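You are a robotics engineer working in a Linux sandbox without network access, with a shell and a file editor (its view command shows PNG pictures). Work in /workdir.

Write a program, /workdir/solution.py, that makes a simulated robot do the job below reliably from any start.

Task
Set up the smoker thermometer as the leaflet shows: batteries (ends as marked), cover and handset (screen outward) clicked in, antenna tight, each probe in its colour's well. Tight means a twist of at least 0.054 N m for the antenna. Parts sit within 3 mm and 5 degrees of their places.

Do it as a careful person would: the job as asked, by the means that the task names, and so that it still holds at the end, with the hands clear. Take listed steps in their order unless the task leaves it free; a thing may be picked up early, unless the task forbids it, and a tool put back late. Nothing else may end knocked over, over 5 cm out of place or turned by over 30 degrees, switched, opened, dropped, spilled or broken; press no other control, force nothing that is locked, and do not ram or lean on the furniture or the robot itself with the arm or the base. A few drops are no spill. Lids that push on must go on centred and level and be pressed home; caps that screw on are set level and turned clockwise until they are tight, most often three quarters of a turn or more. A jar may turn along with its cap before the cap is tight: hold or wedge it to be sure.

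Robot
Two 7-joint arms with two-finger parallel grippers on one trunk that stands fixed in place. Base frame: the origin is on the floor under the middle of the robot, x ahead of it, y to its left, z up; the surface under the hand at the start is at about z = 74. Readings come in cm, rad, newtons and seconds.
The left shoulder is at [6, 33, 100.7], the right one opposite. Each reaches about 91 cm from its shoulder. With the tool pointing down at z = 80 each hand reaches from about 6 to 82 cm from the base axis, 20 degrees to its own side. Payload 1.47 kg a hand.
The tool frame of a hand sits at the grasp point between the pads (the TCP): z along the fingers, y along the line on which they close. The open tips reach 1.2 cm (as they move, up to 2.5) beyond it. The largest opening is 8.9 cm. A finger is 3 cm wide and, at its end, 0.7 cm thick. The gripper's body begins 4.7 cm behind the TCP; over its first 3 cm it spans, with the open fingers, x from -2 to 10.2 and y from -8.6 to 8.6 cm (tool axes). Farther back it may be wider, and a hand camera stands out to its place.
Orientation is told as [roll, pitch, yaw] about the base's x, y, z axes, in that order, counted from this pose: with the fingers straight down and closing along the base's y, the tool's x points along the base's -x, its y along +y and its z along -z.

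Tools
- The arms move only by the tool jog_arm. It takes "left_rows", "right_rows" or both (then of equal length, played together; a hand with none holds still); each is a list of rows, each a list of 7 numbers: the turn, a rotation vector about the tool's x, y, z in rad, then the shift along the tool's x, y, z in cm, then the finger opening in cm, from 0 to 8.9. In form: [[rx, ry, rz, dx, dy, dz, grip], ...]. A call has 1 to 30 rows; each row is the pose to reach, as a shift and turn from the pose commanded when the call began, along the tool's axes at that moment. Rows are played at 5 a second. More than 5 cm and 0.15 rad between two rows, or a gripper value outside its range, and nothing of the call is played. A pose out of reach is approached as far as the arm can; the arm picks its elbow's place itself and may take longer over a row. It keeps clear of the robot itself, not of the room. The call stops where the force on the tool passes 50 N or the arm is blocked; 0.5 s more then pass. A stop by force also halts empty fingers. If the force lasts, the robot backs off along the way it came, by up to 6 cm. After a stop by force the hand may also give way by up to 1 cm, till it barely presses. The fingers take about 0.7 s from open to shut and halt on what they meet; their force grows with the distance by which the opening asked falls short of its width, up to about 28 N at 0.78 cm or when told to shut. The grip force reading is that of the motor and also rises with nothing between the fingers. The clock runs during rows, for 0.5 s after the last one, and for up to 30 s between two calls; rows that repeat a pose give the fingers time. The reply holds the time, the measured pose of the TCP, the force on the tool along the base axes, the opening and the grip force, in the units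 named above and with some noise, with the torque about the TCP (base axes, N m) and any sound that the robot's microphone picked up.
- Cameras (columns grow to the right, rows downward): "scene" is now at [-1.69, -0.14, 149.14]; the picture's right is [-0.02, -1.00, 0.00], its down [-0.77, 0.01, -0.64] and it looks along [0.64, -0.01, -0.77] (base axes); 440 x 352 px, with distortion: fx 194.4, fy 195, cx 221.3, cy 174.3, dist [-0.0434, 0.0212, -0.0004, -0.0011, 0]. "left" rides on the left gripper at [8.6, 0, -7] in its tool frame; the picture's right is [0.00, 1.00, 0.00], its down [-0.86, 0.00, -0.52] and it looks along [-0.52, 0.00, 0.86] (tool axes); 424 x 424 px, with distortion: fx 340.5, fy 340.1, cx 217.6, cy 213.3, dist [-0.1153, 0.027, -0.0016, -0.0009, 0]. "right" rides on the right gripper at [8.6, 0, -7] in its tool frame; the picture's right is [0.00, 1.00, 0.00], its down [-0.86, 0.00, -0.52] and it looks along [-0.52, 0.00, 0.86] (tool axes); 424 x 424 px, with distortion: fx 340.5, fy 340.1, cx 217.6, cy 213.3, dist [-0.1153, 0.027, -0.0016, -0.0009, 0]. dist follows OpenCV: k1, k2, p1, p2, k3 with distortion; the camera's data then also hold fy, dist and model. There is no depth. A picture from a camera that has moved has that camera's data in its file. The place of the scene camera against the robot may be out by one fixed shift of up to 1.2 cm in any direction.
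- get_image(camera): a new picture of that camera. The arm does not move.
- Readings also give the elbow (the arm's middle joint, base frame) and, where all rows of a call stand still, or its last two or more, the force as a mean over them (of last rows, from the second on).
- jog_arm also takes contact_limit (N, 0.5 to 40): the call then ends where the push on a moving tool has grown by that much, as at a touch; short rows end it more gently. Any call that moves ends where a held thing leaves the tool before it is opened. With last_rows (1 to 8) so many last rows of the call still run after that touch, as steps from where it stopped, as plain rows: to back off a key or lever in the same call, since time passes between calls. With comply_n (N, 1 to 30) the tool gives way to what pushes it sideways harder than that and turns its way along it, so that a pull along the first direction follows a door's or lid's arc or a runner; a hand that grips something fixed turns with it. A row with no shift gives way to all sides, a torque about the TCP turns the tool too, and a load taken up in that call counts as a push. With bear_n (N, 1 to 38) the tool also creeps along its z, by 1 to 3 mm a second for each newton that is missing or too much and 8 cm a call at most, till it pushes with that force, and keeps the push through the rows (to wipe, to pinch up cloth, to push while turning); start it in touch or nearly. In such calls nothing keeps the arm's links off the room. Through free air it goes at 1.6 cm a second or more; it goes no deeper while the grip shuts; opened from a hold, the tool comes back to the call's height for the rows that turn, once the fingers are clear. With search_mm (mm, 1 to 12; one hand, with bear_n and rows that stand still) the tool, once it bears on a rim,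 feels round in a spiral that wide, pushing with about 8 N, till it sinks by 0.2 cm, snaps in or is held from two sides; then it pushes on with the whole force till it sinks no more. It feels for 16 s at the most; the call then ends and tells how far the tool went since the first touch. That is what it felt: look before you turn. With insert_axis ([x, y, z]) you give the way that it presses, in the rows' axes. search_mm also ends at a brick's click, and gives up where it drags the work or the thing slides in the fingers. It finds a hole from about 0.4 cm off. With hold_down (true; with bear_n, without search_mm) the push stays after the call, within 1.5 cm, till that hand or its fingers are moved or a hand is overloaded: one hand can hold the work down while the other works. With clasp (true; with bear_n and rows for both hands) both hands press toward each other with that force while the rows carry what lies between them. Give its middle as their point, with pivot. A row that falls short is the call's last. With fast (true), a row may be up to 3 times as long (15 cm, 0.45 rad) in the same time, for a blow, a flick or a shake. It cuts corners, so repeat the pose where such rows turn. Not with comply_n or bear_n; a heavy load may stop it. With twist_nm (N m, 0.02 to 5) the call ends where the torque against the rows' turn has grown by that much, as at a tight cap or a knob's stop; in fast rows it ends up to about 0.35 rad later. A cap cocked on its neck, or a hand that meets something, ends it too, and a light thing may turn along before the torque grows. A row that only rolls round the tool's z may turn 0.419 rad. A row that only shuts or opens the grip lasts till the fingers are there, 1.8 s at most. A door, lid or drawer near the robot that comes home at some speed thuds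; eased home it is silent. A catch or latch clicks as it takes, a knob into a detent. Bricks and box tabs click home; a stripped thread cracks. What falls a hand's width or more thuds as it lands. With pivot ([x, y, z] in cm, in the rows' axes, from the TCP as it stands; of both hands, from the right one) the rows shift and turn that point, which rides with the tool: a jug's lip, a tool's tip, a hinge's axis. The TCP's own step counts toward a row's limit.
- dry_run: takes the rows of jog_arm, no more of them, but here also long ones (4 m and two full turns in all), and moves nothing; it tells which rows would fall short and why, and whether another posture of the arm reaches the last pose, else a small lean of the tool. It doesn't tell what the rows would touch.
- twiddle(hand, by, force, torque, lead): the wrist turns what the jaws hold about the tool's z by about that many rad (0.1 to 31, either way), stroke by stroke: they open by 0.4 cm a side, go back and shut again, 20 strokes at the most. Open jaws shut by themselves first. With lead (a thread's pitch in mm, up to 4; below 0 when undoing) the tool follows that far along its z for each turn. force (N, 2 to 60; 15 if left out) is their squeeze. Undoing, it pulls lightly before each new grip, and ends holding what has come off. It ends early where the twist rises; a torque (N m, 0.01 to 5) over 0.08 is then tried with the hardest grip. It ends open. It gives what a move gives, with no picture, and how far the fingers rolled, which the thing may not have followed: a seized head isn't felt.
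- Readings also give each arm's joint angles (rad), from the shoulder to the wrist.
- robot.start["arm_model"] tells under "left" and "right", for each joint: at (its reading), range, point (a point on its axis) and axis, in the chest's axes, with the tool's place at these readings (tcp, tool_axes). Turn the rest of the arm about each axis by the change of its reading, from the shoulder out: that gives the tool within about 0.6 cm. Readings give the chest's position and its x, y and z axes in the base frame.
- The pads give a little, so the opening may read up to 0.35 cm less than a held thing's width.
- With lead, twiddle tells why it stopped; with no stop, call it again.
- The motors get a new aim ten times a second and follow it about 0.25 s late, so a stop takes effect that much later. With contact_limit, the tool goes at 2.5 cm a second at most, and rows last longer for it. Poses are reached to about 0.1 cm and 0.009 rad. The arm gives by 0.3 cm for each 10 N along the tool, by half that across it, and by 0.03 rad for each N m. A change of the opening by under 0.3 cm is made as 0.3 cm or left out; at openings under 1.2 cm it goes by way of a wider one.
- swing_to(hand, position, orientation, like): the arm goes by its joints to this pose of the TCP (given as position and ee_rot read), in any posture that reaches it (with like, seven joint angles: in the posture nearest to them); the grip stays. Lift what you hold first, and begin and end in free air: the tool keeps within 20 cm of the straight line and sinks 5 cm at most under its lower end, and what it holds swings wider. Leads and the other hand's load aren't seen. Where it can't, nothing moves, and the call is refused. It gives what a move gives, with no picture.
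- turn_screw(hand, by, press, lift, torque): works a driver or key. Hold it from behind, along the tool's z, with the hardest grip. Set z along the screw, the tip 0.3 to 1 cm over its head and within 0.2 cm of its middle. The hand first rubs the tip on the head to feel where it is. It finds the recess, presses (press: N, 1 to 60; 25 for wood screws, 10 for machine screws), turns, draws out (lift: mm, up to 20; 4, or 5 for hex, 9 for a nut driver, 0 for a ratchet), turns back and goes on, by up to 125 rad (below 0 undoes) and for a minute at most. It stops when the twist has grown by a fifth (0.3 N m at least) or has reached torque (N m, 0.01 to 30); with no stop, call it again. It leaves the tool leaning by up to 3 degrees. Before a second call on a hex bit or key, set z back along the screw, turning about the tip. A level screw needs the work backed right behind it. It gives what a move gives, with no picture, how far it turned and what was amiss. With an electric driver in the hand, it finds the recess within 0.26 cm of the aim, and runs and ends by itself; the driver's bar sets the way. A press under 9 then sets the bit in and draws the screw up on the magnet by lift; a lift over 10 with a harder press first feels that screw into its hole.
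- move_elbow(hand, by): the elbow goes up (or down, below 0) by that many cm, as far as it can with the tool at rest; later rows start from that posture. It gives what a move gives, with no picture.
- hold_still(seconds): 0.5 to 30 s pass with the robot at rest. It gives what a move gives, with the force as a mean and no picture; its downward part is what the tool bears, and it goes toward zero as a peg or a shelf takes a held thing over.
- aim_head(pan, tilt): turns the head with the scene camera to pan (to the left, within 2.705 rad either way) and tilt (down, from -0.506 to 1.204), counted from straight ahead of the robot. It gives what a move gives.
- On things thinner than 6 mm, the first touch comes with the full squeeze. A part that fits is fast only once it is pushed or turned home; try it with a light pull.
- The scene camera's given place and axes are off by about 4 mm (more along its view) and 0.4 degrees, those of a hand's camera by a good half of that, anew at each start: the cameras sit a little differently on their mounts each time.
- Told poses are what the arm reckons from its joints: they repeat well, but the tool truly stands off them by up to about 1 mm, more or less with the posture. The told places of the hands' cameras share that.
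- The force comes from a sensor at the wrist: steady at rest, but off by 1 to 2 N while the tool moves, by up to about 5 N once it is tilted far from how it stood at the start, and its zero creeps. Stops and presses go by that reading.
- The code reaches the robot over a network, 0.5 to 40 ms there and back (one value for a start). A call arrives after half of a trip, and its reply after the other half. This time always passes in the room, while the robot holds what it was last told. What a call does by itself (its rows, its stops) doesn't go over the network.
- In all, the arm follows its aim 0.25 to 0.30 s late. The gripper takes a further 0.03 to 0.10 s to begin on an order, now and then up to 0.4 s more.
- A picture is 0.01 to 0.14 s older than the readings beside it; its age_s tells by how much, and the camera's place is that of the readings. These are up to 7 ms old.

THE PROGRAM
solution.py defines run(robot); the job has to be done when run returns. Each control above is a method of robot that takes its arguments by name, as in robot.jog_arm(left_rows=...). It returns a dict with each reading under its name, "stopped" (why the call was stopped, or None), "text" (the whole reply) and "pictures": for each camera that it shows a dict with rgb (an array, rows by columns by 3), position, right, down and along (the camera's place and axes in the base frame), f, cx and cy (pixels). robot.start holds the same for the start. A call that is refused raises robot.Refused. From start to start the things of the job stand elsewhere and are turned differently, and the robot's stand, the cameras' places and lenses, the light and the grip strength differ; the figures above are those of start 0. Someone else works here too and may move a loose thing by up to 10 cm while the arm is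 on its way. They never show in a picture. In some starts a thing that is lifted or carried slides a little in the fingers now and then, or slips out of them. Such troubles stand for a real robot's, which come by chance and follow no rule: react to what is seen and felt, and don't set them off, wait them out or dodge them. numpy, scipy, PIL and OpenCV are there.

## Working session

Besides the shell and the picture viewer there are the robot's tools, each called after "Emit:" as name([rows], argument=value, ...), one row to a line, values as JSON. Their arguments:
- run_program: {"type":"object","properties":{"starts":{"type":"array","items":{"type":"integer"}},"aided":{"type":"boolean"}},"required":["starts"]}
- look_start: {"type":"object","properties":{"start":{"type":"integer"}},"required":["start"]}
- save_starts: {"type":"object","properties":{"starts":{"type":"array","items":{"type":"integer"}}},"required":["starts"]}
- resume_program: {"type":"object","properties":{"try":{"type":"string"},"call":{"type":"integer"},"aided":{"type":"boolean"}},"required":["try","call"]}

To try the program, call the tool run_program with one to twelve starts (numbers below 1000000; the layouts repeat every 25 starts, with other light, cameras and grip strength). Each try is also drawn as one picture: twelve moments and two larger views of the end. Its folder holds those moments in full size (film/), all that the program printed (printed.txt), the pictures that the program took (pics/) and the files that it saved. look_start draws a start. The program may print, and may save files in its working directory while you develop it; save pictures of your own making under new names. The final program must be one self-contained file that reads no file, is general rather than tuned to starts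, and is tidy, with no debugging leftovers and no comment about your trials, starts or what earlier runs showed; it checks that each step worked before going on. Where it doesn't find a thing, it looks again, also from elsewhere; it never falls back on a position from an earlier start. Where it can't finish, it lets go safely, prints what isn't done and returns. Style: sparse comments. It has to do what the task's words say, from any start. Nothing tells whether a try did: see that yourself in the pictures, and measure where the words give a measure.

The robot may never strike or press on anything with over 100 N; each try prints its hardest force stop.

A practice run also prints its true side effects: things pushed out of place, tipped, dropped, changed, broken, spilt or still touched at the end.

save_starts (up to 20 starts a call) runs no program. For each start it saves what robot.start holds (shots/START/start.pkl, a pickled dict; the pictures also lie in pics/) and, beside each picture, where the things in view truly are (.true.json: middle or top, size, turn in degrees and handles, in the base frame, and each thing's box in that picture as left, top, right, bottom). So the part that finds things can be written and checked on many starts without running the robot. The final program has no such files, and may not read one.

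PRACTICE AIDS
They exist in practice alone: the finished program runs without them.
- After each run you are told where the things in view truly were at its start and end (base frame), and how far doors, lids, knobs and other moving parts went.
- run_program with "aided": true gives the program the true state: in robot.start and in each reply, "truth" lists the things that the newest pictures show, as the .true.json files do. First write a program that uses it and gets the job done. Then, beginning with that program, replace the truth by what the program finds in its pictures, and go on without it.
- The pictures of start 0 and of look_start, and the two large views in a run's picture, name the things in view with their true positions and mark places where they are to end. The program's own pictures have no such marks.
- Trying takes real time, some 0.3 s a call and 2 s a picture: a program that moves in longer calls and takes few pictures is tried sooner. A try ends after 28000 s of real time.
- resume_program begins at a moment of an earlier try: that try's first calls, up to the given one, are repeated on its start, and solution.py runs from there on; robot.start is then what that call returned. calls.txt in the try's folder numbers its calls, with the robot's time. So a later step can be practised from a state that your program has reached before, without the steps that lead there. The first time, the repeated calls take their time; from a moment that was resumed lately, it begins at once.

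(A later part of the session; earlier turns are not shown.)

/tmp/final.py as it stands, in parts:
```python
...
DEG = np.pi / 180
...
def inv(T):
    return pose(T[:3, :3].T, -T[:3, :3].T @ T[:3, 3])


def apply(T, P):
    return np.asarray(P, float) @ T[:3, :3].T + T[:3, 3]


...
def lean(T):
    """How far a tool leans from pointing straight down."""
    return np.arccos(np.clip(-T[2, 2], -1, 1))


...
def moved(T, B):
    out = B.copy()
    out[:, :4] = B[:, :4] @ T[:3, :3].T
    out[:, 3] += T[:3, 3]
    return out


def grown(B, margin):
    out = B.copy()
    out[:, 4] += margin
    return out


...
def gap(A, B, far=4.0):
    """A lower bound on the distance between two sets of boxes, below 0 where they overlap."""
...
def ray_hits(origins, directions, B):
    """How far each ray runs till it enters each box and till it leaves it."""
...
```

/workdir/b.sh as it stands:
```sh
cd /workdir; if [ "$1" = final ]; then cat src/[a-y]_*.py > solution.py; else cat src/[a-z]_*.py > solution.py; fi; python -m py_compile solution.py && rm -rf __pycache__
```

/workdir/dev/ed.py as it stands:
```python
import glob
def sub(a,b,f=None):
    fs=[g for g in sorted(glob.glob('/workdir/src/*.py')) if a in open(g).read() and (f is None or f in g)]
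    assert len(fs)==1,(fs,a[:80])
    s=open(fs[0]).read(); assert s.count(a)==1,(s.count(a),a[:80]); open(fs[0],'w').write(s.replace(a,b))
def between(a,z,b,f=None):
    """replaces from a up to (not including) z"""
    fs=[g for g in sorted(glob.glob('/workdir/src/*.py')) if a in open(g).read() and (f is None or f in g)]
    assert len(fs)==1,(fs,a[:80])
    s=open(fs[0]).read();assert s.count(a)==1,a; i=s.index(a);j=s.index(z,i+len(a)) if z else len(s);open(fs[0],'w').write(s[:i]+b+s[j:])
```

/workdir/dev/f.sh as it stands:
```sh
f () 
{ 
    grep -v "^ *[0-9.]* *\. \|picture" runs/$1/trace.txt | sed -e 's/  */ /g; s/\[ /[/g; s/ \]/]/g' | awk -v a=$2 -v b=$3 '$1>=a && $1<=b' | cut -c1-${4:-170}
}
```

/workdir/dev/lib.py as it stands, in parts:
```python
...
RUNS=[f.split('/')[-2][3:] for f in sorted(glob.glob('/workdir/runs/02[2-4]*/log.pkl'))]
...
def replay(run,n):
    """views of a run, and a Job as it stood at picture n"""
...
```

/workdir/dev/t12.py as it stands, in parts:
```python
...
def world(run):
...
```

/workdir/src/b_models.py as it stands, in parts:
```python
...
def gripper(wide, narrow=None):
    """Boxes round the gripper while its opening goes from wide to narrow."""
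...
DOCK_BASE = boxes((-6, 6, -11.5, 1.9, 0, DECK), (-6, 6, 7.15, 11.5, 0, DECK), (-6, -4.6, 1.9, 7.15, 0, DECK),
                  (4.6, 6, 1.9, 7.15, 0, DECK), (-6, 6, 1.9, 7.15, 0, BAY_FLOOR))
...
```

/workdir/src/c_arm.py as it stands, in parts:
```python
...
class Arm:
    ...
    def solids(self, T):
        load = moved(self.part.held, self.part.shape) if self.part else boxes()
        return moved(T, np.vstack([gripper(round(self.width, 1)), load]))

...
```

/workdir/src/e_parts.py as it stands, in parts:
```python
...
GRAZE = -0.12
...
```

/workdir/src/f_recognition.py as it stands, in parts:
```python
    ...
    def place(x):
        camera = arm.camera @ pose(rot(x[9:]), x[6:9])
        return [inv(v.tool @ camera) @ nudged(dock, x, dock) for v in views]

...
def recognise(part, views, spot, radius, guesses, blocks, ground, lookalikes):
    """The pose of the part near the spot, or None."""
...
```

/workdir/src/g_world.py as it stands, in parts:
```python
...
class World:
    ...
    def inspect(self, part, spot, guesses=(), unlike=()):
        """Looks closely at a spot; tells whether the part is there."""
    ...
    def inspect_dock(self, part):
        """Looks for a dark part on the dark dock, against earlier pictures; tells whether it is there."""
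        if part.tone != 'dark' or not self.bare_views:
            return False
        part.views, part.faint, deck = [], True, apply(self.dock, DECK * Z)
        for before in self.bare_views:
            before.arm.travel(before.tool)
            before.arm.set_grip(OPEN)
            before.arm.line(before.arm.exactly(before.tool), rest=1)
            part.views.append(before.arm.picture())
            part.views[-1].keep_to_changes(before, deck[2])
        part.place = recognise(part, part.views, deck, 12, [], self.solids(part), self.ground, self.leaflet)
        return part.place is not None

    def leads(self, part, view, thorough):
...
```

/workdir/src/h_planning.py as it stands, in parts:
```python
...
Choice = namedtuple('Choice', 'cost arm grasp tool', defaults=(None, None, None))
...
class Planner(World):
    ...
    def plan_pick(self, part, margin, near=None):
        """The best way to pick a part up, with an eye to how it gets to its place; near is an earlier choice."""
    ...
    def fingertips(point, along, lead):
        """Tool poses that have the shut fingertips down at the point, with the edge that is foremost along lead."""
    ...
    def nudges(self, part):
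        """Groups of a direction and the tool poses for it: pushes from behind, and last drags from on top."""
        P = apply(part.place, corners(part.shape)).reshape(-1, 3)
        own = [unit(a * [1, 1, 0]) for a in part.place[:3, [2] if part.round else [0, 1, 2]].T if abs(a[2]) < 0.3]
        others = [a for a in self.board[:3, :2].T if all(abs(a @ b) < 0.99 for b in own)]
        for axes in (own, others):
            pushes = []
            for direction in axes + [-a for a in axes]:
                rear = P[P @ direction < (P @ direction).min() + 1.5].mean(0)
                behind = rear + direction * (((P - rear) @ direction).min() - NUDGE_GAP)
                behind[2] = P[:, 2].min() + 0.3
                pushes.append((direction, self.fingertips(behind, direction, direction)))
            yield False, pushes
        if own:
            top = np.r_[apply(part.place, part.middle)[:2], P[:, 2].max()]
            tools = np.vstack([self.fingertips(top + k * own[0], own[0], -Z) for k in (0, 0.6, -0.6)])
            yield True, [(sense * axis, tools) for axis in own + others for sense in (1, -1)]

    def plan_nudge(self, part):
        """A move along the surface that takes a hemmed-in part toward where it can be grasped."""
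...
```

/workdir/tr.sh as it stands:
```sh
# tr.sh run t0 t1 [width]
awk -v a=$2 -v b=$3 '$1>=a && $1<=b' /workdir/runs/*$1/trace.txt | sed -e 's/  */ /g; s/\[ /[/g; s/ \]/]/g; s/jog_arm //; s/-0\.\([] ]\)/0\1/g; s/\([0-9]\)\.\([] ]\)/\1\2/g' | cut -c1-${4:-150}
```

```bash
cd /workdir; PYTHONPATH=dev python - <<'E'
from ed import *
sub('''        part.place = recognise(part, part.views, deck, 12, [], self.solids(part), self.ground, self.leaflet)
        return part.place is not None
''','''        T = part.place = recognise(part, part.views, deck, 12, [], self.solids(part), self.ground, self.leaflet)
        if T is not None and gap(moved(T, part.shape), moved(self.dock, DOCK_BASE)) > 1:
            return self.inspect(part, apply(T, part.middle), [T])
        return T is not None
''')
E
. dev/f.sh; f 047_start262 95 1300 150 | grep -v ">install\|!install\|!bring\|>bring\|>find\|<find\|>recover\|refit\|close_in\|>hover\|>confirm\|>pick\|inspect_dock\|<plan_pick Choice(inf\|>inspect" | head -60
```

```text
 116.4 <confirm None T([70.37 34.58 75.9] x[-0. 0. -1.] z[-0.44 0.9 0.])
 116.4 <plan_pick Choice(2.8 left T([70.37 34.58 77.98] x[-0.44 0.9 0.] z[-0. 0. -1.]) open 2.9) 
 123.4 >take left battery grasp T([70.37 34.58 77.98] x[-0.44 0.9 0.] z[-0. 0. -1.])
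 126.3 >insert left
 126.3 >line_up left
 127.6 INJECT drop battery u 0.38
 130.9 !line_up Slipped('the battery slipped')
 130.9 !insert Slipped('the battery slipped')
 146.2 <inspect True T([87.8 37.27 74.83] x[-0. 0.02 -1.] z[-0.12 0.99 0.02])
 146.2 <plan_pick Choice(19.9 left T([87.23 38.66 76.86] x[-0.76 -0.08 -0.64] z[0.64 0.1 -0.77]) open 6.6) 
 146.2 <plan_nudge [Choice(3.1 left T([85.6 34.47 77.25] x[-0.86 -0.1 -0.5] z[0.49 -0.44 -0.75]) open 0.0),[-0.25 2.08 0.],False] 
 146.2 >nudge battery Choice(3.1 left T([85.6 34.47 77.25] x[-0.86 -0.1 -0.5] z[0.49 -0.44 -0.75]) open 0.0) [-0.25 2.08 0.] False
 157.4 <confirm None T([87.85 37.27 74.7] x[-0. 0. -1.] z[-0.12 0.99 0.])
 179.0 <inspect True T([87.81 37.26 74.7] x[-0. 0.02 -1.] z[-0.12 0.99 0.02])
 179.0 <plan_pick Choice(20.7 left T([87.14 38.64 76.84] x[-0.76 -0.08 -0.64] z[0.64 0.1 -0.77]) open 6.6) 
 179.0 <plan_nudge [Choice(3.1 left T([85.61 34.46 77.11] x[-0.86 -0.11 -0.5] z[0.49 -0.44 -0.75]) open 0.0),[-0.26 2.08 0.],False] 
 179.0 >nudge battery Choice(3.1 left T([85.61 34.46 77.11] x[-0.86 -0.11 -0.5] z[0.49 -0.44 -0.75]) open 0.0) [-0.26 2.08 0.] False
 187.2 <confirm None T([87.86 37.29 74.7] x[-0. 0. -1.] z[-0.12 0.99 0.])
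 209.1 <inspect True T([87.78 37.28 74.8] x[-0. 0.03 -1.] z[-0.12 0.99 0.03])
 209.1 <plan_pick Choice(20.0 left T([87.2 38.66 76.83] x[-0.76 -0.08 -0.64] z[0.63 0.1 -0.77]) open 6.6) 
 209.1 <plan_nudge [Choice(3.1 left T([85.59 34.47 77.2] x[-0.86 -0.11 -0.5] z[0.49 -0.44 -0.75]) open 0.0),[-0.26 2.08 0.],False] 
 209.1 >nudge battery Choice(3.1 left T([85.59 34.47 77.2] x[-0.86 -0.11 -0.5] z[0.49 -0.44 -0.75]) open 0.0) [-0.26 2.08 0.] False
 216.9 <confirm None T([87.83 37.27 74.7] x[-0. 0. -1.] z[-0.12 0.99 0.])
 238.9 <inspect True T([87.8 37.27 74.75] x[-0. 0.03 -1.] z[-0.12 0.99 0.03])
 238.9 <plan_pick Choice(20.0 left T([87.22 38.65 76.78] x[-0.76 -0.08 -0.64] z[0.64 0.1 -0.77]) open 6.6) 
 238.9 <plan_nudge [Choice(3.1 left T([85.61 34.46 77.16] x[-0.86 -0.11 -0.5] z[0.49 -0.44 -0.75]) open 0.0),[-0.26 2.08 0.],False] 
 238.9 >nudge battery Choice(3.1 left T([85.61 34.46 77.16] x[-0.86 -0.11 -0.5] z[0.49 -0.44 -0.75]) open 0.0) [-0.26 2.08 0.] False
 248.4 <confirm None T([87.86 37.28 74.7] x[-0. 0. -1.] z[-0.12 0.99 0.])
 270.0 <inspect True T([87.8 37.27 74.77] x[-0. 0.03 -1.] z[-0.13 0.99 0.03])
 270.0 <plan_pick Choice(20.6 left T([87.39 38.65 76.83] x[0.81 0.09 0.57] z[0.57 0.1 -0.82]) open 6.6) 
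 270.0 <plan_nudge [Choice(3.1 left T([85.61 34.45 77.16] x[-0.86 -0.11 -0.5] z[0.49 -0.44 -0.75]) open 0.0),[-0.27 2.08 0.],False] 
 270.0 >nudge battery Choice(3.1 left T([85.61 34.45 77.16] x[-0.86 -0.11 -0.5] z[0.49 -0.44 -0.75]) open 0.0) [-0.27 2.08 0.] False
 279.1 <confirm None T([87.87 37.27 74.7] x[-0. 0. -1.] z[-0.12 0.99 0.])
 301.2 <inspect True T([87.78 37.26 74.78] x[-0. 0.03 -1.] z[-0.13 0.99 0.03])
 301.2 <plan_pick Choice(20.0 left T([87.2 38.65 76.81] x[-0.76 -0.08 -0.64] z[0.63 0.1 -0.77]) open 6.6) 
 301.2 <plan_nudge [Choice(3.1 left T([85.6 34.45 77.18] x[-0.86 -0.11 -0.5] z[0.49 -0.44 -0.75]) open 0.0),[-0.27 2.08 0.],False] 
 301.2 >nudge battery Choice(3.1 left T([85.6 34.45 77.18] x[-0.86 -0.11 -0.5] z[0.49 -0.44 -0.75]) open 0.0) [-0.27 2.08 0.] False
 310.1 <confirm None T([87.88 37.28 74.7] x[-0. 0. -1.] z[-0.12 0.99 0.])
 332.1 <inspect True T([87.8 37.28 74.79] x[-0. 0.03 -1.] z[-0.13 0.99 0.03])
 332.1 <plan_pick Choice(20.1 left T([87.22 38.65 76.82] x[-0.76 -0.08 -0.64] z[0.63 0.1 -0.77]) open 6.6) 
 332.1 <plan_nudge [Choice(3.1 left T([85.62 34.46 77.19] x[-0.86 -0.11 -0.5] z[0.49 -0.44 -0.75]) open 0.0),[-0.27 2.08 0.],False] 
 332.1 >nudge battery Choice(3.1 left T([85.62 34.46 77.19] x[-0.86 -0.11 -0.5] z[0.49 -0.44 -0.75]) open 0.0) [-0.27 2.08 0.] False
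 342.1 <confirm None T([87.87 37.26 74.7] x[-0. 0. -1.] z[-0.12 0.99 0.])
 364.2 <inspect True T([87.79 37.29 74.78] x[-0. 0.03 -1.] z[-0.12 0.99 0.03])
 364.2 <plan_pick Choice(20.0 left T([87.22 38.67 76.81] x[-0.76 -0.08 -0.64] z[0.63 0.1 -0.77]) open 6.6) 
 364.2 <plan_nudge [Choice(3.1 left T([85.6 34.48 77.17] x[-0.86 -0.11 -0.5] z[0.49 -0.44 -0.75]) open 0.0),[-0.26 2.08 0.],False] 
 364.2 >nudge battery Choice(3.1 left T([85.6 34.48 77.17] x[-0.86 -0.11 -0.5] z[0.49 -0.44 -0.75]) open 0.0) [-0.26 2.08 0.] False
 374.2 <confirm None T([87.85 37.29 74.7] x[-0. 0. -1.] z[-0.12 0.99 0.])
 396.0 <inspect True T([87.79 37.27 74.76] x[-0. 0.03 -1.] z[-0.13 0.99 0.03])
 396.0 !pick Trouble('no way to grasp the battery')
 416.3 <inspect True T([87.8 37.27 74.76] x[-0. 0.02 -1.] z[-0.12 0.99 0.02])
 416.3 <plan_pick Choice(19.8 left T([87.23 38.67 76.79] x[-0.76 -0.08 -0.64] z[0.64 0.09 -0.77]) open 6.6) 
 416.3 <plan_nudge [Choice(3.1 left T([85.59 34.48 77.18] x[-0.86 -0.1 -0.5] z[0.49 -0.44 -0.75]) open 0.0),[-0.25 2.09 0.],False] 
 416.3 >nudge battery Choice(3.1 left T([85.59 34.48 77.18] x[-0.86 -0.1 -0.5] z[0.49 -0.44 -0.75]) open 0.0) [-0.25 2.09 0.] False
 426.1 <confirm None T([87.87 37.29 74.7] x[-0. 0. -1.] z[-0.12 0.99 0.])
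 448.1 <inspect True T([87.81 37.28 74.74] x[-0. 0.03 -1.] z[-0.13 0.99 0.03])
 448.1 <plan_pick Choice(20.0 left T([87.23 38.66 76.77] x[-0.76 -0.08 -0.64] z[0.64 0.1 -0.77]) open 6.6) 
 448.1 <plan_nudge [Choice(3.1 left T([85.63 34.47 77.15] x[-0.86 -0.11 -0.5] z[0.49 -0.44 -0.75]) open 0.0),[-0.27 2.08 0.],False] 
 448.1 >nudge battery Choice(3.1 left T([85.63 34.47 77.15] x[-0.86 -0.11 -0.5] z[0.49 -0.44 -0.75]) open 0.0) [-0.27 2.08 0.] False
 457.5 <confirm None T([87.88 37.29 74.7] x[-0. 0. -1.] z[-0.12 0.99 0.])
```

```bash
cd /workdir; sh tr.sh 047_start262 150 180 150 | grep -v "install\|bring\|find\|plan_pick Choice(inf" | head -22; . dev/f.sh; f 047_start262 1000 1560 130 | grep "nudge b\|take\|<confirm\|!pick" | tail -12
```

```text
 155.7 . l 1 p[75.59 36.54 96.14] w2.96 F[0 -0.1 0] 
 157.4 . swing_to l p[82.64 37.18 81.74] w2.96 F[-0.2 0.1 -0.3] 
 157.4 picture 28 left
 157.4 >confirm battery view28
 157.4 <confirm None T([87.85 37.27 74.7] x[0 0 -1] z[-0.12 0.99 0])
 158.7 . l 1 p[82.66 37.1 81.75] w0.00 F[0 -0.3 -0.2] 
 158.7 >close_in left T([85.65 34.48 77.13] x[-0.86 -0.1 -0.5] z[0.49 -0.44 -0.75])
 160.1 . l 4 p[83.92 36.03 79.76] w0.00 F[-0.1 -0.1 -0.1] 
 161.8 . l 6 3.5 p[85.07 34.96 78.03] w0.00 F[-0.1 0 0] 
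 163.6 . l 6 3 p[85.61 34.54 77.07] w0.00 F[-0.2 0.1 0] 
 163.6 <close_in True 
 165.5 . l 7 5 p[85.37 36.65 77.11] w0.00 F[-0.1 -0.3 0] 
 166.3 . l 1 p[85.51 36.23 77.15] w0.00 F[0 -0.2 0] 
 167.6 . l 4 p[83.19 38.2 80.46] w0.00 F[0.1 -0.3 0.2] 
 167.6 >inspect battery [87.76 38.02 74.7] [T([87.67 38.76 74.7] x[0 0 -1] z[-0.12 0.99 0])]
 172.2 . swing_to l p[82.89 40.65 91.25] w0.00 F[0 -0.2 0.1] 
 173.5 . l 1 p[82.87 40.69 91.29] w8.88 F[-0.1 0 0] 
 173.5 picture 29 left
 179.0 . swing_to l p[75.97 38.12 94.83] w8.88 F[-0.1 -0.1 0] 
 179.0 picture 30 left
 179.0 <inspect True T([87.81 37.26 74.7] x[0 0.02 -1] z[-0.12 0.99 0.02])
 179.0 <plan_pick Choice(20.7 left T([87.14 38.64 76.84] x[-0.76 -0.08 -0.64] z[0.64 0.1 -0.77]) open 6.6) 
1335.6 >nudge battery Choice(3.1 left T([85.62 34.49 77.2] x[-0.86 -0.11 -0.5] z[0.49 -0.44 -0.75]) open 0.0) [-0.26 2.08 0.] Fals
1345.4 <confirm None T([87.87 37.28 74.7] x[-0. 0. -1.] z[-0.13 0.99 0.])
1374.3 <confirm None T([87.76 37.35 74.83] x[-0.01 0.06 -1.] z[-0.14 0.99 0.06])
1381.2 >take left battery grasp T([86.55 38.36 77.18] x[-0.05 0.99 -0.13] z[0.43 -0.09 -0.9])
1411.0 <confirm None T([66.31 21.85 75.9] x[0. -0. -1.] z[-0.98 0.21 -0.])
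1422.0 <confirm None T([66.32 21.82 75.9] x[-0. 0. -1.] z[-0.98 0.2 0.])
1428.3 >take left battery grasp T([68.24 21.23 77.97] x[0.98 -0.2 -0.] z[0.02 0.09 -1.])
1461.5 <confirm None T([39.12 8.63 74.7] x[-0. -0. -1.] z[-0.01 -1. 0.])
1468.5 >take left battery grasp T([39.12 8.63 76.78] x[-0.01 -1. 0.] z[-0. -0. -1.])
1509.3 <confirm None T([64.67 37.7 75.9] x[0. -0. -1.] z[0.03 -1. 0.])
1517.2 >take left battery grasp T([64.67 37.7 77.98] x[0.03 -1. 0.] z[0. -0. -1.])
1558.0 <confirm None T([70.58 8.23 75.9] x[-0. -0. -1.] z[-0.08 -1. 0.])
```

```bash
cd /workdir; PYTHONPATH=dev python - <<'E'
from ed import *
sub('''                pushes.append((direction, self.fingertips(behind, direction, direction)))
''','''                tools = self.fingertips(behind, direction, direction)
                spot = np.r_[rear[:2], min(rear[2], behind[2] + 0.4), 1]
                enter, leave = ray_hits((np.linalg.inv(tools) @ spot)[:, :3], direction @ tools[:, :3, :3], gripper(0))
                pushes.append((direction, tools[(leave - enter > 0.3).any(1)]))
''')
E
cd dev; cat > t43.py <<'E'
from t12 import *
V,J=replay('047_start262',28);part=J.parts[[np.linalg.norm(p.place[:2,3]-[87.8,37.3])<1 for p in J.parts].index(True)]
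t=time.time();r=J.plan_nudge(part);print(r and (r[0].cost,r[0].tool,r[1:]),time.time()-t)
for run in [r for r in RUNS if r[-3:] in '101 119 115']:
    J=world(run)
    for p in J.parts:
        if not J.plan_pick(p,GRAZE).arm:
            n,way,dr=J.plan_nudge(p);print(run,p.name,n.arm.side,n.cost,lean(n.tool)/DEG,way.round(1),dr,flush=True)
        p.place=J.dock@p.seat
E
timeout 500 python -u t43.py
```

```text
(np.float64(4.001922891366401), array([[ 0.709,  0.506,  0.49 , 86.28 ],
       [ 0.703, -0.555, -0.444, 33.808],
       [ 0.047,  0.66 , -0.75 , 76.725],
       [ 0.   ,  0.   ,  0.   ,  1.   ]]), (array([-0.254,  2.085,  0.   ]), False)) 7.282325983047485
_start101 battery left 4.971269306625594 35.53134776276973 [ 0.3  8.6 -0. ] False
_start115 handset right 2.5503701480695646 17.963860129813522 [-2.   0.5  0. ] False
_start119 battery left 6.5625459164963935 45.86397053612986 [-0.1  8.6  0. ] True
```

```bash
cd /workdir; grep -h "plan_nudge" runs/04[23]_*/trace.txt runs/03[2-9]*/trace.txt | sed 's/  */ /g' | cut -c1-170 | sort -k3 | uniq -f1 | head -20; sed -i 's/direction @ tools\[:, :3, :3\], gripper(0))/direction @ tools[:, :3, :3], reach)/; s/tools\[(leave - enter > 0.3).any(1)\]/tools[(enter < leave).any(1)]/' src/h_planning.py; PYTHONPATH=dev python - <<'E'
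from ed import *
sub('''        for axes in (own, others):
''','''        reach = grown(gripper(0), 0.2)
        for axes in (own, others):
''')
E
cd dev; timeout 500 python -u t43.py | tail -3
```

```text
 361.1 !plan_nudge Trouble('no way to grasp the antenna')
 140.3 !plan_nudge Trouble('no way to grasp the battery')
 324.6 !plan_nudge Trouble('no way to grasp the cover')
 640.5 !plan_nudge Trouble('no way to grasp the red probe')
 548.2 <plan_nudge [Choice(0.8 right T([ 60.38 -21.15 79.13] x[-0.1 0.99 0. ] z[ 0. 0. -1.]) open 0.0),[-5.6 -0.02 0.01],True] 
 580.1 <plan_nudge [Choice(0.8 right T([ 60.92 -21.19 79.11] x[-0.13 0.99 0. ] z[ 0. 0. -1.]) open 0.0),[-5.6 -0.02 0.01],True] 
 414.2 <plan_nudge [Choice(1.6 left T([78.67 10.1 76.94] x[-0.14 0.99 -0.09] z[ 0.34 -0.04 -0.94]) open 0.0),[ 2.23 20.48 -0. ]] 
 352.6 <plan_nudge [Choice(1.7 left T([77.18 14.64 77.32] x[-0.59 0.77 -0.24] z[ 0.34 -0.04 -0.94]) open 0.0),[0.38 3.58 0. ]] 
 504.6 <plan_nudge [Choice(1.7 right T([ 60.62 -21.98 79.31] x[-0.99 0.17 0. ] z[ 0. 0. -1.]) open 0.0),[-0.01 3. -0. ],True] 
 411.8 <plan_nudge [Choice(2.1 left T([77.38 5.5 76.88] x[-0.94 -0.01 -0.34] z[ 0.34 0. -0.94]) open 0.0),[-0.02 2.1 0. ],False] 
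 664.2 <plan_nudge [Choice(2.2 right T([ 59.98 -17.55 78.28] x[-0.97 -0.02 -0.25] z[ 0.25 -0.06 -0.97]) open 0.0),[-2.04 0.52 0. ],False] 
 595.2 <plan_nudge [Choice(2.3 left T([78.71 16.07 76.95] x[-0.9 -0.44 -0.07] z[ 0.24 -0.35 -0.91]) open 0.0),[0.62 2.01 0. ],False] 
 508.4 <plan_nudge [Choice(2.8 left T([77.59 17.72 76.93] x[ 0.71 0.67 -0.23] z[ 0.19 -0.49 -0.85]) open 0.0),[ 0.15 -2.09 -0. ],False] 
 564.9 <plan_nudge [Choice(2.8 left T([78.84 11.78 76.97] x[ 0.28 -0.93 -0.24] z[ 0.47 0.35 -0.81]) open 0.0),[ 1.38 3.32 -0. ],False] 
 475.5 <plan_nudge [Choice(2.9 left T([73.71 -6.22 76.7 ] x[ 0.56 0.83 -0.04] z[ 0.33 -0.26 -0.91]) open 0.0),[0.11 8.6 0. ],False] 
 437.9 <plan_nudge [Choice(3.0 left T([77.64 6.54 77.04] x[ 0.9 -0.28 0.33] z[ 0.34 -0.01 -0.94]) open 0.0),[ 0.12 5.6 -0. ],False] 
 244.8 <plan_nudge [Choice(3.1 right T([74.35 -7.36 77. ] x[ 0.08 -0.97 -0.24] z[ 0.33 0.25 -0.91]) open 0.0),[ 0.04 3.6 -0. ]] 
 224.0 <plan_nudge [Choice(3.2 right T([74.36 -7.34 76.94] x[ 0.08 -0.97 -0.24] z[ 0.33 0.26 -0.91]) open 0.0),[ 0.04 3.6 -0. ]] 
 234.7 <plan_nudge [Choice(3.2 right T([74.36 -7.35 76.97] x[ 0.08 -0.97 -0.24] z[ 0.33 0.26 -0.91]) open 0.0),[ 0.03 3.6 -0. ]] 
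 244.8 <plan_nudge [Choice(3.3 left T([77.3 0.48 77.2 ] x[ 0.72 -0.44 0.53] z[ 0.29 -0.5 -0.81]) open 0.0),[0.09 5.6 0. ],False] 
_start101 battery left 4.037612575463754 35.53134776276974 [ 0.3  8.6 -0. ] False
_start115 handset right 2.2971575100965778 17.963860129813522 [-2.   0.5  0. ] False
_start119 battery right 7.222915995825419 31.474948889154312 [-0.1  8.6  0. ] False
```

```bash
cd /workdir/dev; timeout 100 python -u t43.py | head -4; cd ..; sed -i "s/^FAULTS = .*/FAULTS = 'BP'/" src/z_dev.py; sh b.sh
```

```text
(np.float64(3.7039141083338043), array([[ 0.709,  0.506,  0.49 , 85.784],
       [ 0.703, -0.555, -0.444, 33.748],
       [ 0.047,  0.66 , -0.75 , 76.725],
       [ 0.   ,  0.   ,  0.   ,  1.   ]]), (array([-0.254,  2.085,  0.   ]), False)) 8.003901243209839
```

Emit:
run_program(starts=[266,267,268,269,270,271,272,273,274,275,276,277], aided=true)

```text
start 266: the program ran to its end; ended at 1099 s after 607 calls; force stops 0; side effects: none; picture: runs/048_start266/film.png
truly, at the start (base frame, cm): red probe middle [63.7, -16.0, 81.6], turned -90.0 degrees; yellow probe middle [63.7, -24.0, 81.6], turned -90.0 degrees; green probe middle [63.7, -12.0, 81.6], turned -90.0 degrees; blue probe middle [63.7, -20.0, 81.6], turned -90.0 degrees; battery middle [47.7, 22.2, 75.9], turned 36.0 degrees; battery middle [57.1, 22.0, 76.3], turned 90.0 degrees; battery middle [67.3, 27.2, 75.9], turned 93.0 degrees; battery cover middle [56.4, 32.9, 76.3], turned 71.0 degrees; antenna middle [67.7, 22.0, 79.1], turned -90.0 degrees; handset middle [46.6, -2.5, 76.0], turned 42.0 degrees; thermometer dock middle [59.2, 4.5, 80.4], turned -90.0 degrees
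truly, at the end (base frame, cm): red probe middle [62.8, 2.8, 82.9], turned -106.0 degrees; yellow probe middle [62.7, 0.0, 82.9], turned -120.0 degrees; green probe middle [62.7, -2.9, 82.9], turned -90.0 degrees; blue probe middle [62.7, -5.8, 82.9], turned -90.0 degrees; battery cover middle [58.5, 8.8, 78.4], turned 89.0 degrees; antenna middle [62.6, 14.0, 81.9], turned -91.0 degrees; handset middle [55.4, -1.5, 81.9], turned -92.0 degrees
the battery slipped; trying again
the red probe slipped; trying again
the fingers met something on the way to the red probe; trying again
the fingers met something on the way to the red probe; trying again
the fingers met something on the way to the red probe; trying again
the fingers missed the red probe; trying again
the red probe is not where it was; trying again
the fingers met something on the way to the red probe; trying again
t 1099 cpu 178 pics 111 calls 496

start 267: the program ran to its end; ended at 987 s after 503 calls; force stops 0; side effects: none; picture: runs/048_start267/film.png
truly, at the start (base frame, cm): red probe middle [63.7, -26.0, 81.6], turned -90.0 degrees; yellow probe middle [63.7, -34.0, 81.6], turned -90.0 degrees; green probe middle [63.7, -22.0, 81.6], turned -90.0 degrees; blue probe middle [63.7, -30.0, 81.6], turned -90.0 degrees; battery middle [59.5, 19.9, 75.9], turned -90.0 degrees; battery middle [58.8, 28.9, 74.7], turned -174.0 degrees; battery middle [62.1, 12.0, 76.3], turned -90.0 degrees; battery cover middle [69.0, 20.7, 76.3], turned -174.0 degrees; antenna middle [67.7, 12.0, 79.1], turned -90.0 degrees; handset middle [50.5, -33.2, 76.1], turned 48.0 degrees
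truly, at the end (base frame, cm): red probe middle [63.2, -6.8, 82.9], turned -73.0 degrees; yellow probe middle [63.3, -9.7, 82.9], turned -177.0 degrees; green probe middle [63.4, -12.6, 82.9], turned -87.0 degrees; blue probe middle [63.5, -15.5, 82.9], turned -88.0 degrees; battery cover middle [58.7, -1.1, 78.4], turned -88.0 degrees; antenna middle [62.5, 4.3, 81.9], turned -88.0 degrees; handset middle [56.1, -11.5, 81.9], turned -88.0 degrees
the battery slipped; trying again
the fingers met something on the way to the battery; trying again
the red probe slipped; trying again
t 987 cpu 175 pics 84 calls 418

start 268: the program ran to its end; ended at 1015 s after 538 calls; force stops 0; side effects: none; picture: runs/048_start268/film.png
truly, at the start (base frame, cm): red probe middle [63.7, -11.0, 81.6], turned -90.0 degrees; yellow probe middle [63.7, -19.0, 81.6], turned -90.0 degrees; green probe middle [63.7, -7.0, 81.6], turned -90.0 degrees; blue probe middle [63.7, -15.0, 81.6], turned -90.0 degrees; battery middle [41.7, 29.4, 74.7], turned -140.0 degrees; battery middle [48.8, 33.5, 75.9], turned 140.0 degrees; battery cover middle [63.9, 36.0, 76.3], turned -94.0 degrees; antenna middle [67.7, 27.0, 79.1], turned -90.0 degrees; handset middle [47.2, -18.0, 76.1], turned -18.0 degrees; thermometer dock middle [59.2, 9.5, 80.4], turned -90.0 degrees; cream prep board middle [59.2, 9.5, 79.2], turned -90.0 degrees
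truly, at the end (base frame, cm): red probe middle [63.1, 8.5, 82.9], turned 18.0 degrees; yellow probe middle [63.2, 5.7, 82.9], turned -8.0 degrees; green probe middle [63.3, 2.7, 82.9], turned -87.0 degrees; blue probe middle [63.5, -0.1, 82.9], turned -77.0 degrees; battery cover middle [58.6, 14.2, 78.4], turned 93.0 degrees; antenna middle [62.4, 19.7, 81.9], turned -118.0 degrees; handset middle [56.0, 3.8, 81.9], turned -87.0 degrees
the battery slipped; trying again
the red probe slipped; trying again
the red probe is not where it was; trying again
the red probe is not where it was; trying again
t 1016 cpu 193 pics 99 calls 439

start 269: the program ran to its end; ended at 1147 s after 515 calls; force stops 0; side effects: none; picture: runs/048_start269/film.png
truly, at the start (base frame, cm): red probe middle [68.7, -21.0, 81.6], turned -90.0 degrees; yellow probe middle [68.7, -29.0, 81.6], turned -90.0 degrees; green probe middle [68.7, -17.0, 81.6], turned -90.0 degrees; blue probe middle [68.7, -25.0, 81.6], turned -90.0 degrees; battery middle [55.2, 23.1, 75.9], turned -19.0 degrees; battery middle [62.1, 17.0, 76.3], turned 90.0 degrees; battery middle [77.0, -3.0, 74.7], turned 91.0 degrees; battery cover middle [69.9, 25.6, 76.3], turned 44.0 degrees; antenna middle [72.7, 17.0, 79.1], turned -90.0 degrees; handset middle [53.6, -2.2, 76.1], turned 13.0 degrees; thermometer dock middle [64.2, -0.5, 80.4], turned -90.0 degrees; cream prep board middle [64.2, -0.5, 79.2], turned -90.0 degrees
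truly, at the end (base frame, cm): red probe middle [82.6, 20.2, 74.7], turned -15.0 degrees; yellow probe middle [68.7, -29.0, 81.6], turned -90.0 degrees; green probe middle [68.7, -17.0, 81.6], turned -90.0 degrees; blue probe middle [68.7, -25.0, 81.6], turned -90.0 degrees; battery cover middle [64.0, 4.2, 78.4], turned -90.0 degrees; antenna middle [68.0, 9.5, 81.9], turned -90.0 degrees; handset middle [53.6, -2.2, 76.1], turned 13.0 degrees
the battery slipped; trying again
no way to grasp the battery; trying again
the red probe slipped; trying again
the red probe is not where it was; trying again
the red probe is not where it was; trying again
the red probe is not where it was; trying again
the red probe is not where it was; trying again
the red probe is not where it was; trying again
the red probe is not where it was; trying again
the red probe is not where it was; trying again
Stopped: the red probe is not where it was. Not done: red probe, yellow probe, green probe, blue probe, handset.
t 1147 cpu 545 pics 114 calls 401

start 270: the program ran to its end; ended at 1075 s after 539 calls; force stops 0; side effects: none; picture: runs/048_start270/film.png
truly, at the start (base frame, cm): red probe middle [68.7, -11.0, 81.6], turned -90.0 degrees; yellow probe middle [68.7, -19.0, 81.6], turned -90.0 degrees; green probe middle [68.7, -7.0, 81.6], turned -90.0 degrees; blue probe middle [68.7, -15.0, 81.6], turned -90.0 degrees; battery middle [53.7, 36.7, 75.9], turned -38.0 degrees; battery middle [54.2, 22.5, 75.9], turned 111.0 degrees; battery middle [65.0, 30.7, 75.9], turned 2.0 degrees; battery cover middle [76.6, 37.5, 75.7], turned -66.0 degrees; antenna middle [72.7, 27.0, 79.1], turned -90.0 degrees; handset middle [52.7, -10.3, 76.1],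 turned 0.0 degrees; thermometer dock middle [64.2, 9.5, 80.4], turned -90.0 degrees; cream prep board middle [64.2, 9.5, 79.2], turned -90.0 degrees; thermometer leaflet middle [90.1, 4.1, 87.3], turned -88.0 degrees
truly, at the end (base frame, cm): red probe middle [68.5, 8.1, 82.9], turned -164.0 degrees; yellow probe middle [68.5, 5.2, 82.9], turned -20.0 degrees; green probe middle [68.4, 2.3, 82.9], turned -90.0 degrees; blue probe middle [68.5, -0.6, 82.9], turned -90.0 degrees; battery cover middle [64.1, 14.0, 78.4], turned -90.0 degrees; antenna middle [68.1, 19.3, 81.9], turned -90.0 degrees; handset middle [61.1, 3.7, 81.9], turned -90.0 degrees
the battery slipped; trying again
the fingers met something on the way to the battery; trying again
the red probe slipped; trying again
t 1075 cpu 213 pics 93 calls 443

start 271: the program ran to its end; ended at 733 s after 323 calls; force stops 0; side effects: none; picture: runs/048_start271/film.png
truly, at the start (base frame, cm): red probe middle [68.7, -11.0, 81.6], turned -90.0 degrees; yellow probe middle [68.7, -19.0, 81.6], turned -90.0 degrees; green probe middle [68.7, -7.0, 81.6], turned -90.0 degrees; blue probe middle [68.7, -15.0, 81.6], turned -90.0 degrees; battery middle [52.9, 27.1, 75.9], turned -123.0 degrees; battery middle [62.1, 27.0, 76.3], turned 90.0 degrees; battery middle [74.7, 23.3, 75.9], turned 20.0 degrees; battery cover middle [58.4, 40.6, 75.7], turned -12.0 degrees; antenna middle [72.7, 27.0, 79.1], turned -90.0 degrees; handset middle [51.7, -3.0, 76.0], turned 47.0 degrees; thermometer dock middle [64.2, 9.5, 80.4], turned -90.0 degrees; cream prep board middle [64.2, 9.5, 79.2], turned -90.0 degrees
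truly, at the end (base frame, cm): red probe middle [79.6, 17.3, 74.7], turned 179.0 degrees; yellow probe middle [68.7, -19.0, 81.6], turned -90.0 degrees; green probe middle [68.7, -7.0, 81.6], turned -90.0 degrees; blue probe middle [68.7, -15.0, 81.6], turned -90.0 degrees; battery cover middle [64.1, 14.1, 78.4], turned 90.0 degrees; antenna middle [68.1, 19.4, 81.9], turned -104.0 degrees; handset middle [51.5, -3.0, 76.0], turned 47.0 degrees
the battery slipped; trying again
the fingers met something on the way to the battery; trying again
the red probe slipped; trying again
no way to grasp the red probe; trying again
no way to grasp the red probe; trying again
no way to grasp the red probe; trying again
no way to grasp the red probe; trying again
no way to grasp the red probe; trying again
no way to grasp the red probe; trying again
no way to grasp the red probe; trying again
Stopped: no way to grasp the red probe. Not done: red probe, yellow probe, green probe, blue probe, handset.
t 733 cpu 223 pics 73 calls 250

start 272: the program ran to its end; ended at 923 s after 474 calls; force stops 0; side effects: none; picture: runs/048_start272/film.png
truly, at the start (base frame, cm): red probe middle [63.7, -31.0, 81.6], turned -90.0 degrees; yellow probe middle [63.7, -39.0, 81.6], turned -90.0 degrees; green probe middle [63.7, -27.0, 81.6], turned -90.0 degrees; blue probe middle [63.7, -35.0, 81.6], turned -90.0 degrees; battery middle [50.7, 7.3, 75.9], turned -177.0 degrees; battery middle [51.1, 16.7, 75.9], turned 120.0 degrees; battery middle [62.1, 7.0, 76.3], turned -90.0 degrees; battery cover middle [65.9, 17.7, 75.9], turned 10.0 degrees; antenna middle [67.7, 7.0, 79.1], turned -90.0 degrees; handset middle [48.9, -39.6, 76.1], turned 114.0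 degrees; thermometer dock middle [59.2, -10.5, 80.4], turned -90.0 degrees
truly, at the end (base frame, cm): red probe middle [62.9, -11.9, 82.9], turned -103.0 degrees; yellow probe middle [63.1, -14.9, 82.9], turned -118.0 degrees; green probe middle [63.1, -17.8, 82.9], turned -89.0 degrees; blue probe middle [63.2, -20.7, 82.9], turned -88.0 degrees; battery cover middle [58.5, -6.2, 78.4], turned -89.0 degrees; antenna middle [62.3, -0.8, 81.9], turned -89.0 degrees; handset middle [55.8, -16.5, 81.9], turned -88.0 degrees
the battery slipped; trying again
the red probe slipped; trying again
t 923 cpu 176 pics 79 calls 395

start 273: the program ran to its end; ended at 880 s after 471 calls; force stops 0; side effects: none; picture: runs/048_start273/film.png
truly, at the start (base frame, cm): yellow probe middle [63.7, -34.0, 81.6], turned -90.0 degrees; blue probe middle [63.7, -30.0, 81.6], turned -90.0 degrees; battery middle [48.4, 12.9, 75.9], turned -180.0 degrees; battery middle [55.7, 21.6, 75.9], turned 115.0 degrees; battery middle [68.8, 4.8, 75.9], turned -65.0 degrees; battery cover middle [69.3, 24.9, 75.8], turned 156.0 degrees; antenna middle [67.7, 12.0, 79.1], turned -90.0 degrees; handset middle [49.0, -10.8, 76.1], turned 169.0 degrees; thermometer dock middle [59.2, -5.5, 80.4], turned -90.0 degrees; cream prep board middle [59.2, -5.5, 79.2], turned -90.0 degrees
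truly, at the end (base frame, cm): red probe middle [63.3, -6.9, 82.9], turned 35.0 degrees; yellow probe middle [63.4, -9.7, 82.9], turned -120.0 degrees; green probe middle [63.3, -12.6, 82.9], turned -90.0 degrees; blue probe middle [63.3, -15.5, 82.9], turned -90.0 degrees; battery cover middle [59.1, -0.9, 78.4], turned -90.0 degrees; antenna middle [63.2, 4.3, 81.9], turned -90.0 degrees; handset middle [56.0, -11.2, 81.9], turned -90.0 degrees
the battery slipped; trying again
the red probe slipped; trying again
t 880 cpu 122 pics 78 calls 389

start 274: the program ran to its end; ended at 658 s after 337 calls; force stops 0; side effects: none; picture: runs/048_start274/film.png
truly, at the start (base frame, cm): red probe middle [63.7, -11.0, 81.6], turned -90.0 degrees; yellow probe middle [63.7, -19.0, 81.6], turned -90.0 degrees; green probe middle [63.7, -7.0, 81.6], turned -90.0 degrees; blue probe middle [63.7, -15.0, 81.6], turned -90.0 degrees; battery middle [48.4, 30.3, 75.9], turned 173.0 degrees; battery middle [57.1, 27.0, 76.3], turned 90.0 degrees; battery middle [68.1, 32.9, 75.9], turned 145.0 degrees; battery cover middle [54.5, 38.5, 76.3], turned 50.0 degrees; antenna middle [67.7, 27.0, 79.1], turned -90.0 degrees; handset middle [55.2, -23.7, 75.7], turned 176.0 degrees
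truly, at the end (base frame, cm): yellow probe middle [63.7, -19.0, 81.6], turned -90.0 degrees; green probe middle [63.7, -7.0, 81.6], turned -90.0 degrees; blue probe middle [63.7, -15.0, 81.6], turned -90.0 degrees; battery cover middle [58.6, 13.9, 78.4], turned 92.0 degrees; antenna middle [62.4, 19.3, 81.9], turned -102.0 degrees; handset middle [55.2, -23.8, 75.6], turned 177.0 degrees
the battery slipped; trying again
the fingers missed the battery; trying again
the red probe slipped; trying again
Stopped: the red probe is nowhere to be seen. Not done: red probe, yellow probe, green probe, blue probe, handset.
t 658 cpu 143 pics 71 calls 266

start 275: the program ran to its end; ended at 936 s after 451 calls; force stops 0; side effects: none; picture: runs/048_start275/film.png
truly, at the start (base frame, cm): yellow probe middle [63.7, -29.0, 81.6], turned -90.0 degrees; battery middle [40.4, 23.8, 74.7], turned -90.0 degrees; battery middle [46.3, 14.4, 75.6], turned -172.0 degrees; battery middle [68.5, 24.1, 75.9], turned 41.0 degrees; battery cover middle [56.9, 28.0, 76.3], turned 148.0 degrees; antenna middle [67.7, 17.0, 79.1], turned -90.0 degrees; handset middle [55.6, -34.1, 75.7], turned 15.0 degrees
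truly, at the end (base frame, cm): yellow probe middle [63.7, -29.0, 81.6], turned -90.0 degrees; battery cover middle [59.2, 4.2, 78.4], turned -89.0 degrees; antenna middle [63.2, 9.5, 81.9], turned -90.0 degrees; handset middle [55.6, -34.2, 75.6], turned 15.0 degrees
the battery slipped; trying again
the battery is not where it was; trying again
the red probe slipped; trying again
the red probe is not where it was; trying again
the red probe is not where it was; trying again
the red probe is not where it was; trying again
the red probe is not where it was; trying again
the red probe is not where it was; trying again
the red probe is not where it was; trying again
the red probe is not where it was; trying again
Stopped: the red probe is not where it was. Not done: red probe, yellow probe, green probe, blue probe, handset.
t 936 cpu 239 pics 101 calls 350

start 276: the program ran to its end; ended at 1515 s after 793 calls; force stops 0; side effects: none; picture: runs/048_start276/film.png
truly, at the start (base frame, cm): yellow probe middle [63.7, -34.0, 81.6], turned -90.0 degrees; blue probe middle [63.7, -30.0, 81.6], turned -90.0 degrees; battery middle [40.6, 5.3, 74.7], turned -72.0 degrees; battery middle [78.0, 27.7, 74.7], turned -42.0 degrees; battery middle [75.1, -5.4, 74.7], turned -92.0 degrees; battery cover middle [51.9, 22.4, 76.3], turned -23.0 degrees; antenna middle [67.7, 12.0, 79.1], turned -90.0 degrees; handset middle [57.0, -34.5, 76.1], turned 95.0 degrees; thermometer dock middle [59.2, -5.5, 80.4], turned -90.0 degrees; cream prep board middle [59.2, -5.5, 79.2], turned -90.0 degrees
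truly, at the end (base frame, cm): red probe middle [63.8, -6.4, 82.9], turned 133.0 degrees; yellow probe middle [63.5, -9.2, 82.9], turned 177.0 degrees; green probe middle [63.5, -12.1, 82.9], turned -93.0 degrees; blue probe middle [63.3, -15.0, 82.9], turned -93.0 degrees; battery cover middle [59.6, -0.3, 78.4], turned 88.0 degrees; antenna middle [63.9, 4.8, 81.9], turned -92.0 degrees; handset middle [56.2, -10.5, 81.9], turned -92.0 degrees
the battery slipped; trying again
the red probe slipped; trying again
no way to grasp the red probe; trying again
no way to grasp the red probe; trying again
t 1515 cpu 290 pics 133 calls 656

start 277: the program ran to its end; ended at 1372 s after 688 calls; force stops 1, the hardest at 50 N; side effects: none; picture: runs/048_start277/film.png
truly, at the start (base frame, cm): red probe middle [68.7, -31.0, 81.6], turned -90.0 degrees; yellow probe middle [68.7, -39.0, 81.6], turned -90.0 degrees; green probe middle [68.7, -27.0, 81.6], turned -90.0 degrees; blue probe middle [68.7, -35.0, 81.6], turned -90.0 degrees; battery middle [51.1, 4.6, 75.5], turned -3.0 degrees; battery middle [55.5, 15.0, 75.9], turned -105.0 degrees; battery middle [75.4, 14.1, 75.9], turned 82.0 degrees; battery cover middle [66.2, 16.0, 76.3], turned -90.0 degrees; antenna middle [72.7, 7.0, 79.1], turned -90.0 degrees; handset middle [62.5, -36.5, 76.1], turned -71.0 degrees; thermometer dock middle [64.2, -10.5, 80.4], turned -90.0 degrees; cream prep board middle [64.2, -10.5, 79.2], turned -90.0 degrees
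truly, at the end (base frame, cm): red probe middle [68.5, -11.9, 82.9], turned -175.0 degrees; yellow probe middle [68.5, -14.9, 82.9], turned -79.0 degrees; green probe middle [68.5, -17.8, 82.9], turned -90.0 degrees; blue probe middle [68.5, -20.6, 82.9], turned -67.0 degrees; battery cover middle [64.1, -6.1, 78.4], turned -89.0 degrees; antenna middle [68.1, -0.8, 81.9], turned -99.0 degrees; handset middle [61.2, -16.4, 81.9], turned -90.0 degrees
the battery slipped; trying again
the red probe slipped; trying again
t 1372 cpu 301 pics 121 calls 564
```

```bash
cd /workdir; cat > dev/g.sh <<'E'
# g run pattern nlines [width]: trace after a pattern, without the routine lines
g () { sh /workdir/tr.sh $1 0 9999 ${4:-150} | awk -v p="$2" '$0~p{f=1} f' | grep -v "^ *[0-9.]* \. \|>install\|!install\|!bring\|>bring\|>find\|<find\|>recover\|refit\|>close_in\|>hover\|>confirm\|>pick\|inspect_dock\|plan_pick Choice(inf\|!confirm\|!take\|!insert\|>nudge" | sed 's/x\[[^]]*\] //' | awk '/picture/{printf "p%s ",$3;next}{print}' | head -$3; }
E
. dev/g.sh; g 048_start269 "INJECT drop red" 22; echo; g 048_start275 "INJECT drop red" 22; grep -n "50 N\|force on the tool passe\|blocked" runs/048_start277/trace.txt | cut -c1-250
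```

```text
 926.8 INJECT drop red probe u 0.61
 930.1 !line_up Slipped('the red probe slipped')
p73 p74  937.5 >inspect red probe [78.61 2.7 76]
p75 p76  950.3 <inspect True T([81.06 13.1 75] z[-0.21 -0.98 -0.03])
 950.3 <plan_pick Choice(18.9 left T([78.48 11.26 77.07] z[0.11 -0.26 -0.96]) open 2.1) 
 950.3 <plan_nudge [Choice(2.7 left T([78.02 0.41 77.16] z[0.3 -0.5 -0.81]) open 0.0),[-0.02 8.6 -0.02],False] 
p77  962.0 <confirm None T([81.04 13.15 75.03] z[-0.2 -0.98 -0.02])
 968.4 <close_in True 
 976.9 >inspect red probe [78.88 10.92 74.82] [T([81.02 21.15 75.04] z[-0.2 -0.98 -0.02])]
p78 p79  984.9 <inspect True T([83.04 20.94 74.9] z[-0.26 -0.97 -0.02])
 984.9 <plan_pick Choice(20.7 left T([79.68 17.84 76.95] z[0.17 -0.03 -0.98]) open 2.2) 
 984.9 <plan_nudge [Choice(1.9 left T([79.02 7.61 77.05] z[0.33 -0.26 -0.91]) open 0.0),[-0.02 8.6 -0.02],False] 
p80  997.9 <confirm None T([83.21 20.91 74.75] z[-0.27 -0.96 0])
1004.5 <close_in True 
1013.0 >inspect red probe [80.34 18.85 74.75] [T([83.18 28.91 74.75] z[-0.27 -0.96 0])]
p81 p82 1017.9 <inspect True T([84.12 26 74.74] z[-0.25 -0.97 0])
1017.9 <plan_pick Choice(19.3 left T([79.63 16.24 77.09] z[0.23 0.21 -0.95]) open 2.1) 
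1017.9 <plan_nudge [Choice(2.0 left T([84.3 26.5 76.74] z[0.5 0 -0.87]) open 0.0),[-2.1 -0.01 0],False] 
p83 1029.1 !nudge Trouble('the red probe is not where it was')
1029.1 !pick Trouble('the red probe is not where it was')
p84 p85 1034.1 >inspect red probe [81.4 15.92 76]
p86 p87 1037.2 <inspect True T([84.07 26.05 74.81] z[-0.25 -0.97 -0.01])

 564.8 INJECT drop red probe u 0.33
 568.7 !line_up Slipped('the red probe slipped')
p51  574.0 >inspect red probe [63.73 -22.97 86.13] [T([63.73 -17.01 75.66] z[0 0 1]),T([63.74 -21.01 75.68] x[1 0 0] z[0 0 1]),T([63.74 -25.01 75
p52 p53  583.7 <inspect False None
 583.7 >inspect red probe [63.72 -16.97 86.11] [T([63.73 -17.01 75.66] z[0 0 1])]
 583.7 <inspect False None
 583.7 >inspect red probe [63.73 -20.97 86.13] [T([63.74 -21.01 75.68] z[0 0 1])]
 583.7 <inspect False None
 583.7 >inspect red probe [63.73 -24.97 86.14] [T([63.74 -25.01 75.69] z[0 0 1])]
 583.7 <inspect False None
 583.7 >inspect red probe [63.74 -28.97 86.15] [T([63.75 -29.01 75.7] z[0 0 1])]
 583.7 <inspect False None
p54  586.4 >inspect red probe [71.79 -20.38 76]
p55 p56  595.4 <inspect True T([71.27 -9.12 75.54] z[0.07 -0.99 -0.08])
 595.4 <plan_pick Choice(15.6 right T([73.12 -34.53 76.82] z[-0.01 0.08 -1]) open 3.1) 
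 595.4 <plan_nudge [Choice(0.9 right T([71.57 -20.15 78.16] z[0 0 -1]) open 0.0),[1.13 -15.56 0],True] 
p57  622.9 <confirm None T([71.89 -9 74.75] z[0.02 -1 0])
 629.0 <close_in True 
 645.0 >inspect red probe [73.19 -34.36 74.75] [T([73.02 -23.91 74.75] z[0.02 -1 0])]
p58 p59  649.9 <inspect False None
 649.9 >inspect red probe [72.19 -20.74 76]
p60  657.0 <inspect True T([71.67 -9.92 73.78] z[0.05 -0.99 0.12])
758: 805.1     . jog_arm r 30  p[ 77.4  -27.78  77.99] w0.00 F[-0.3 -0.2  2.6] stopped in row 16 (right hand): the force on the tool passed its limit at 50 N (the readings are from after the stop); the commanded pose is now the m 
```

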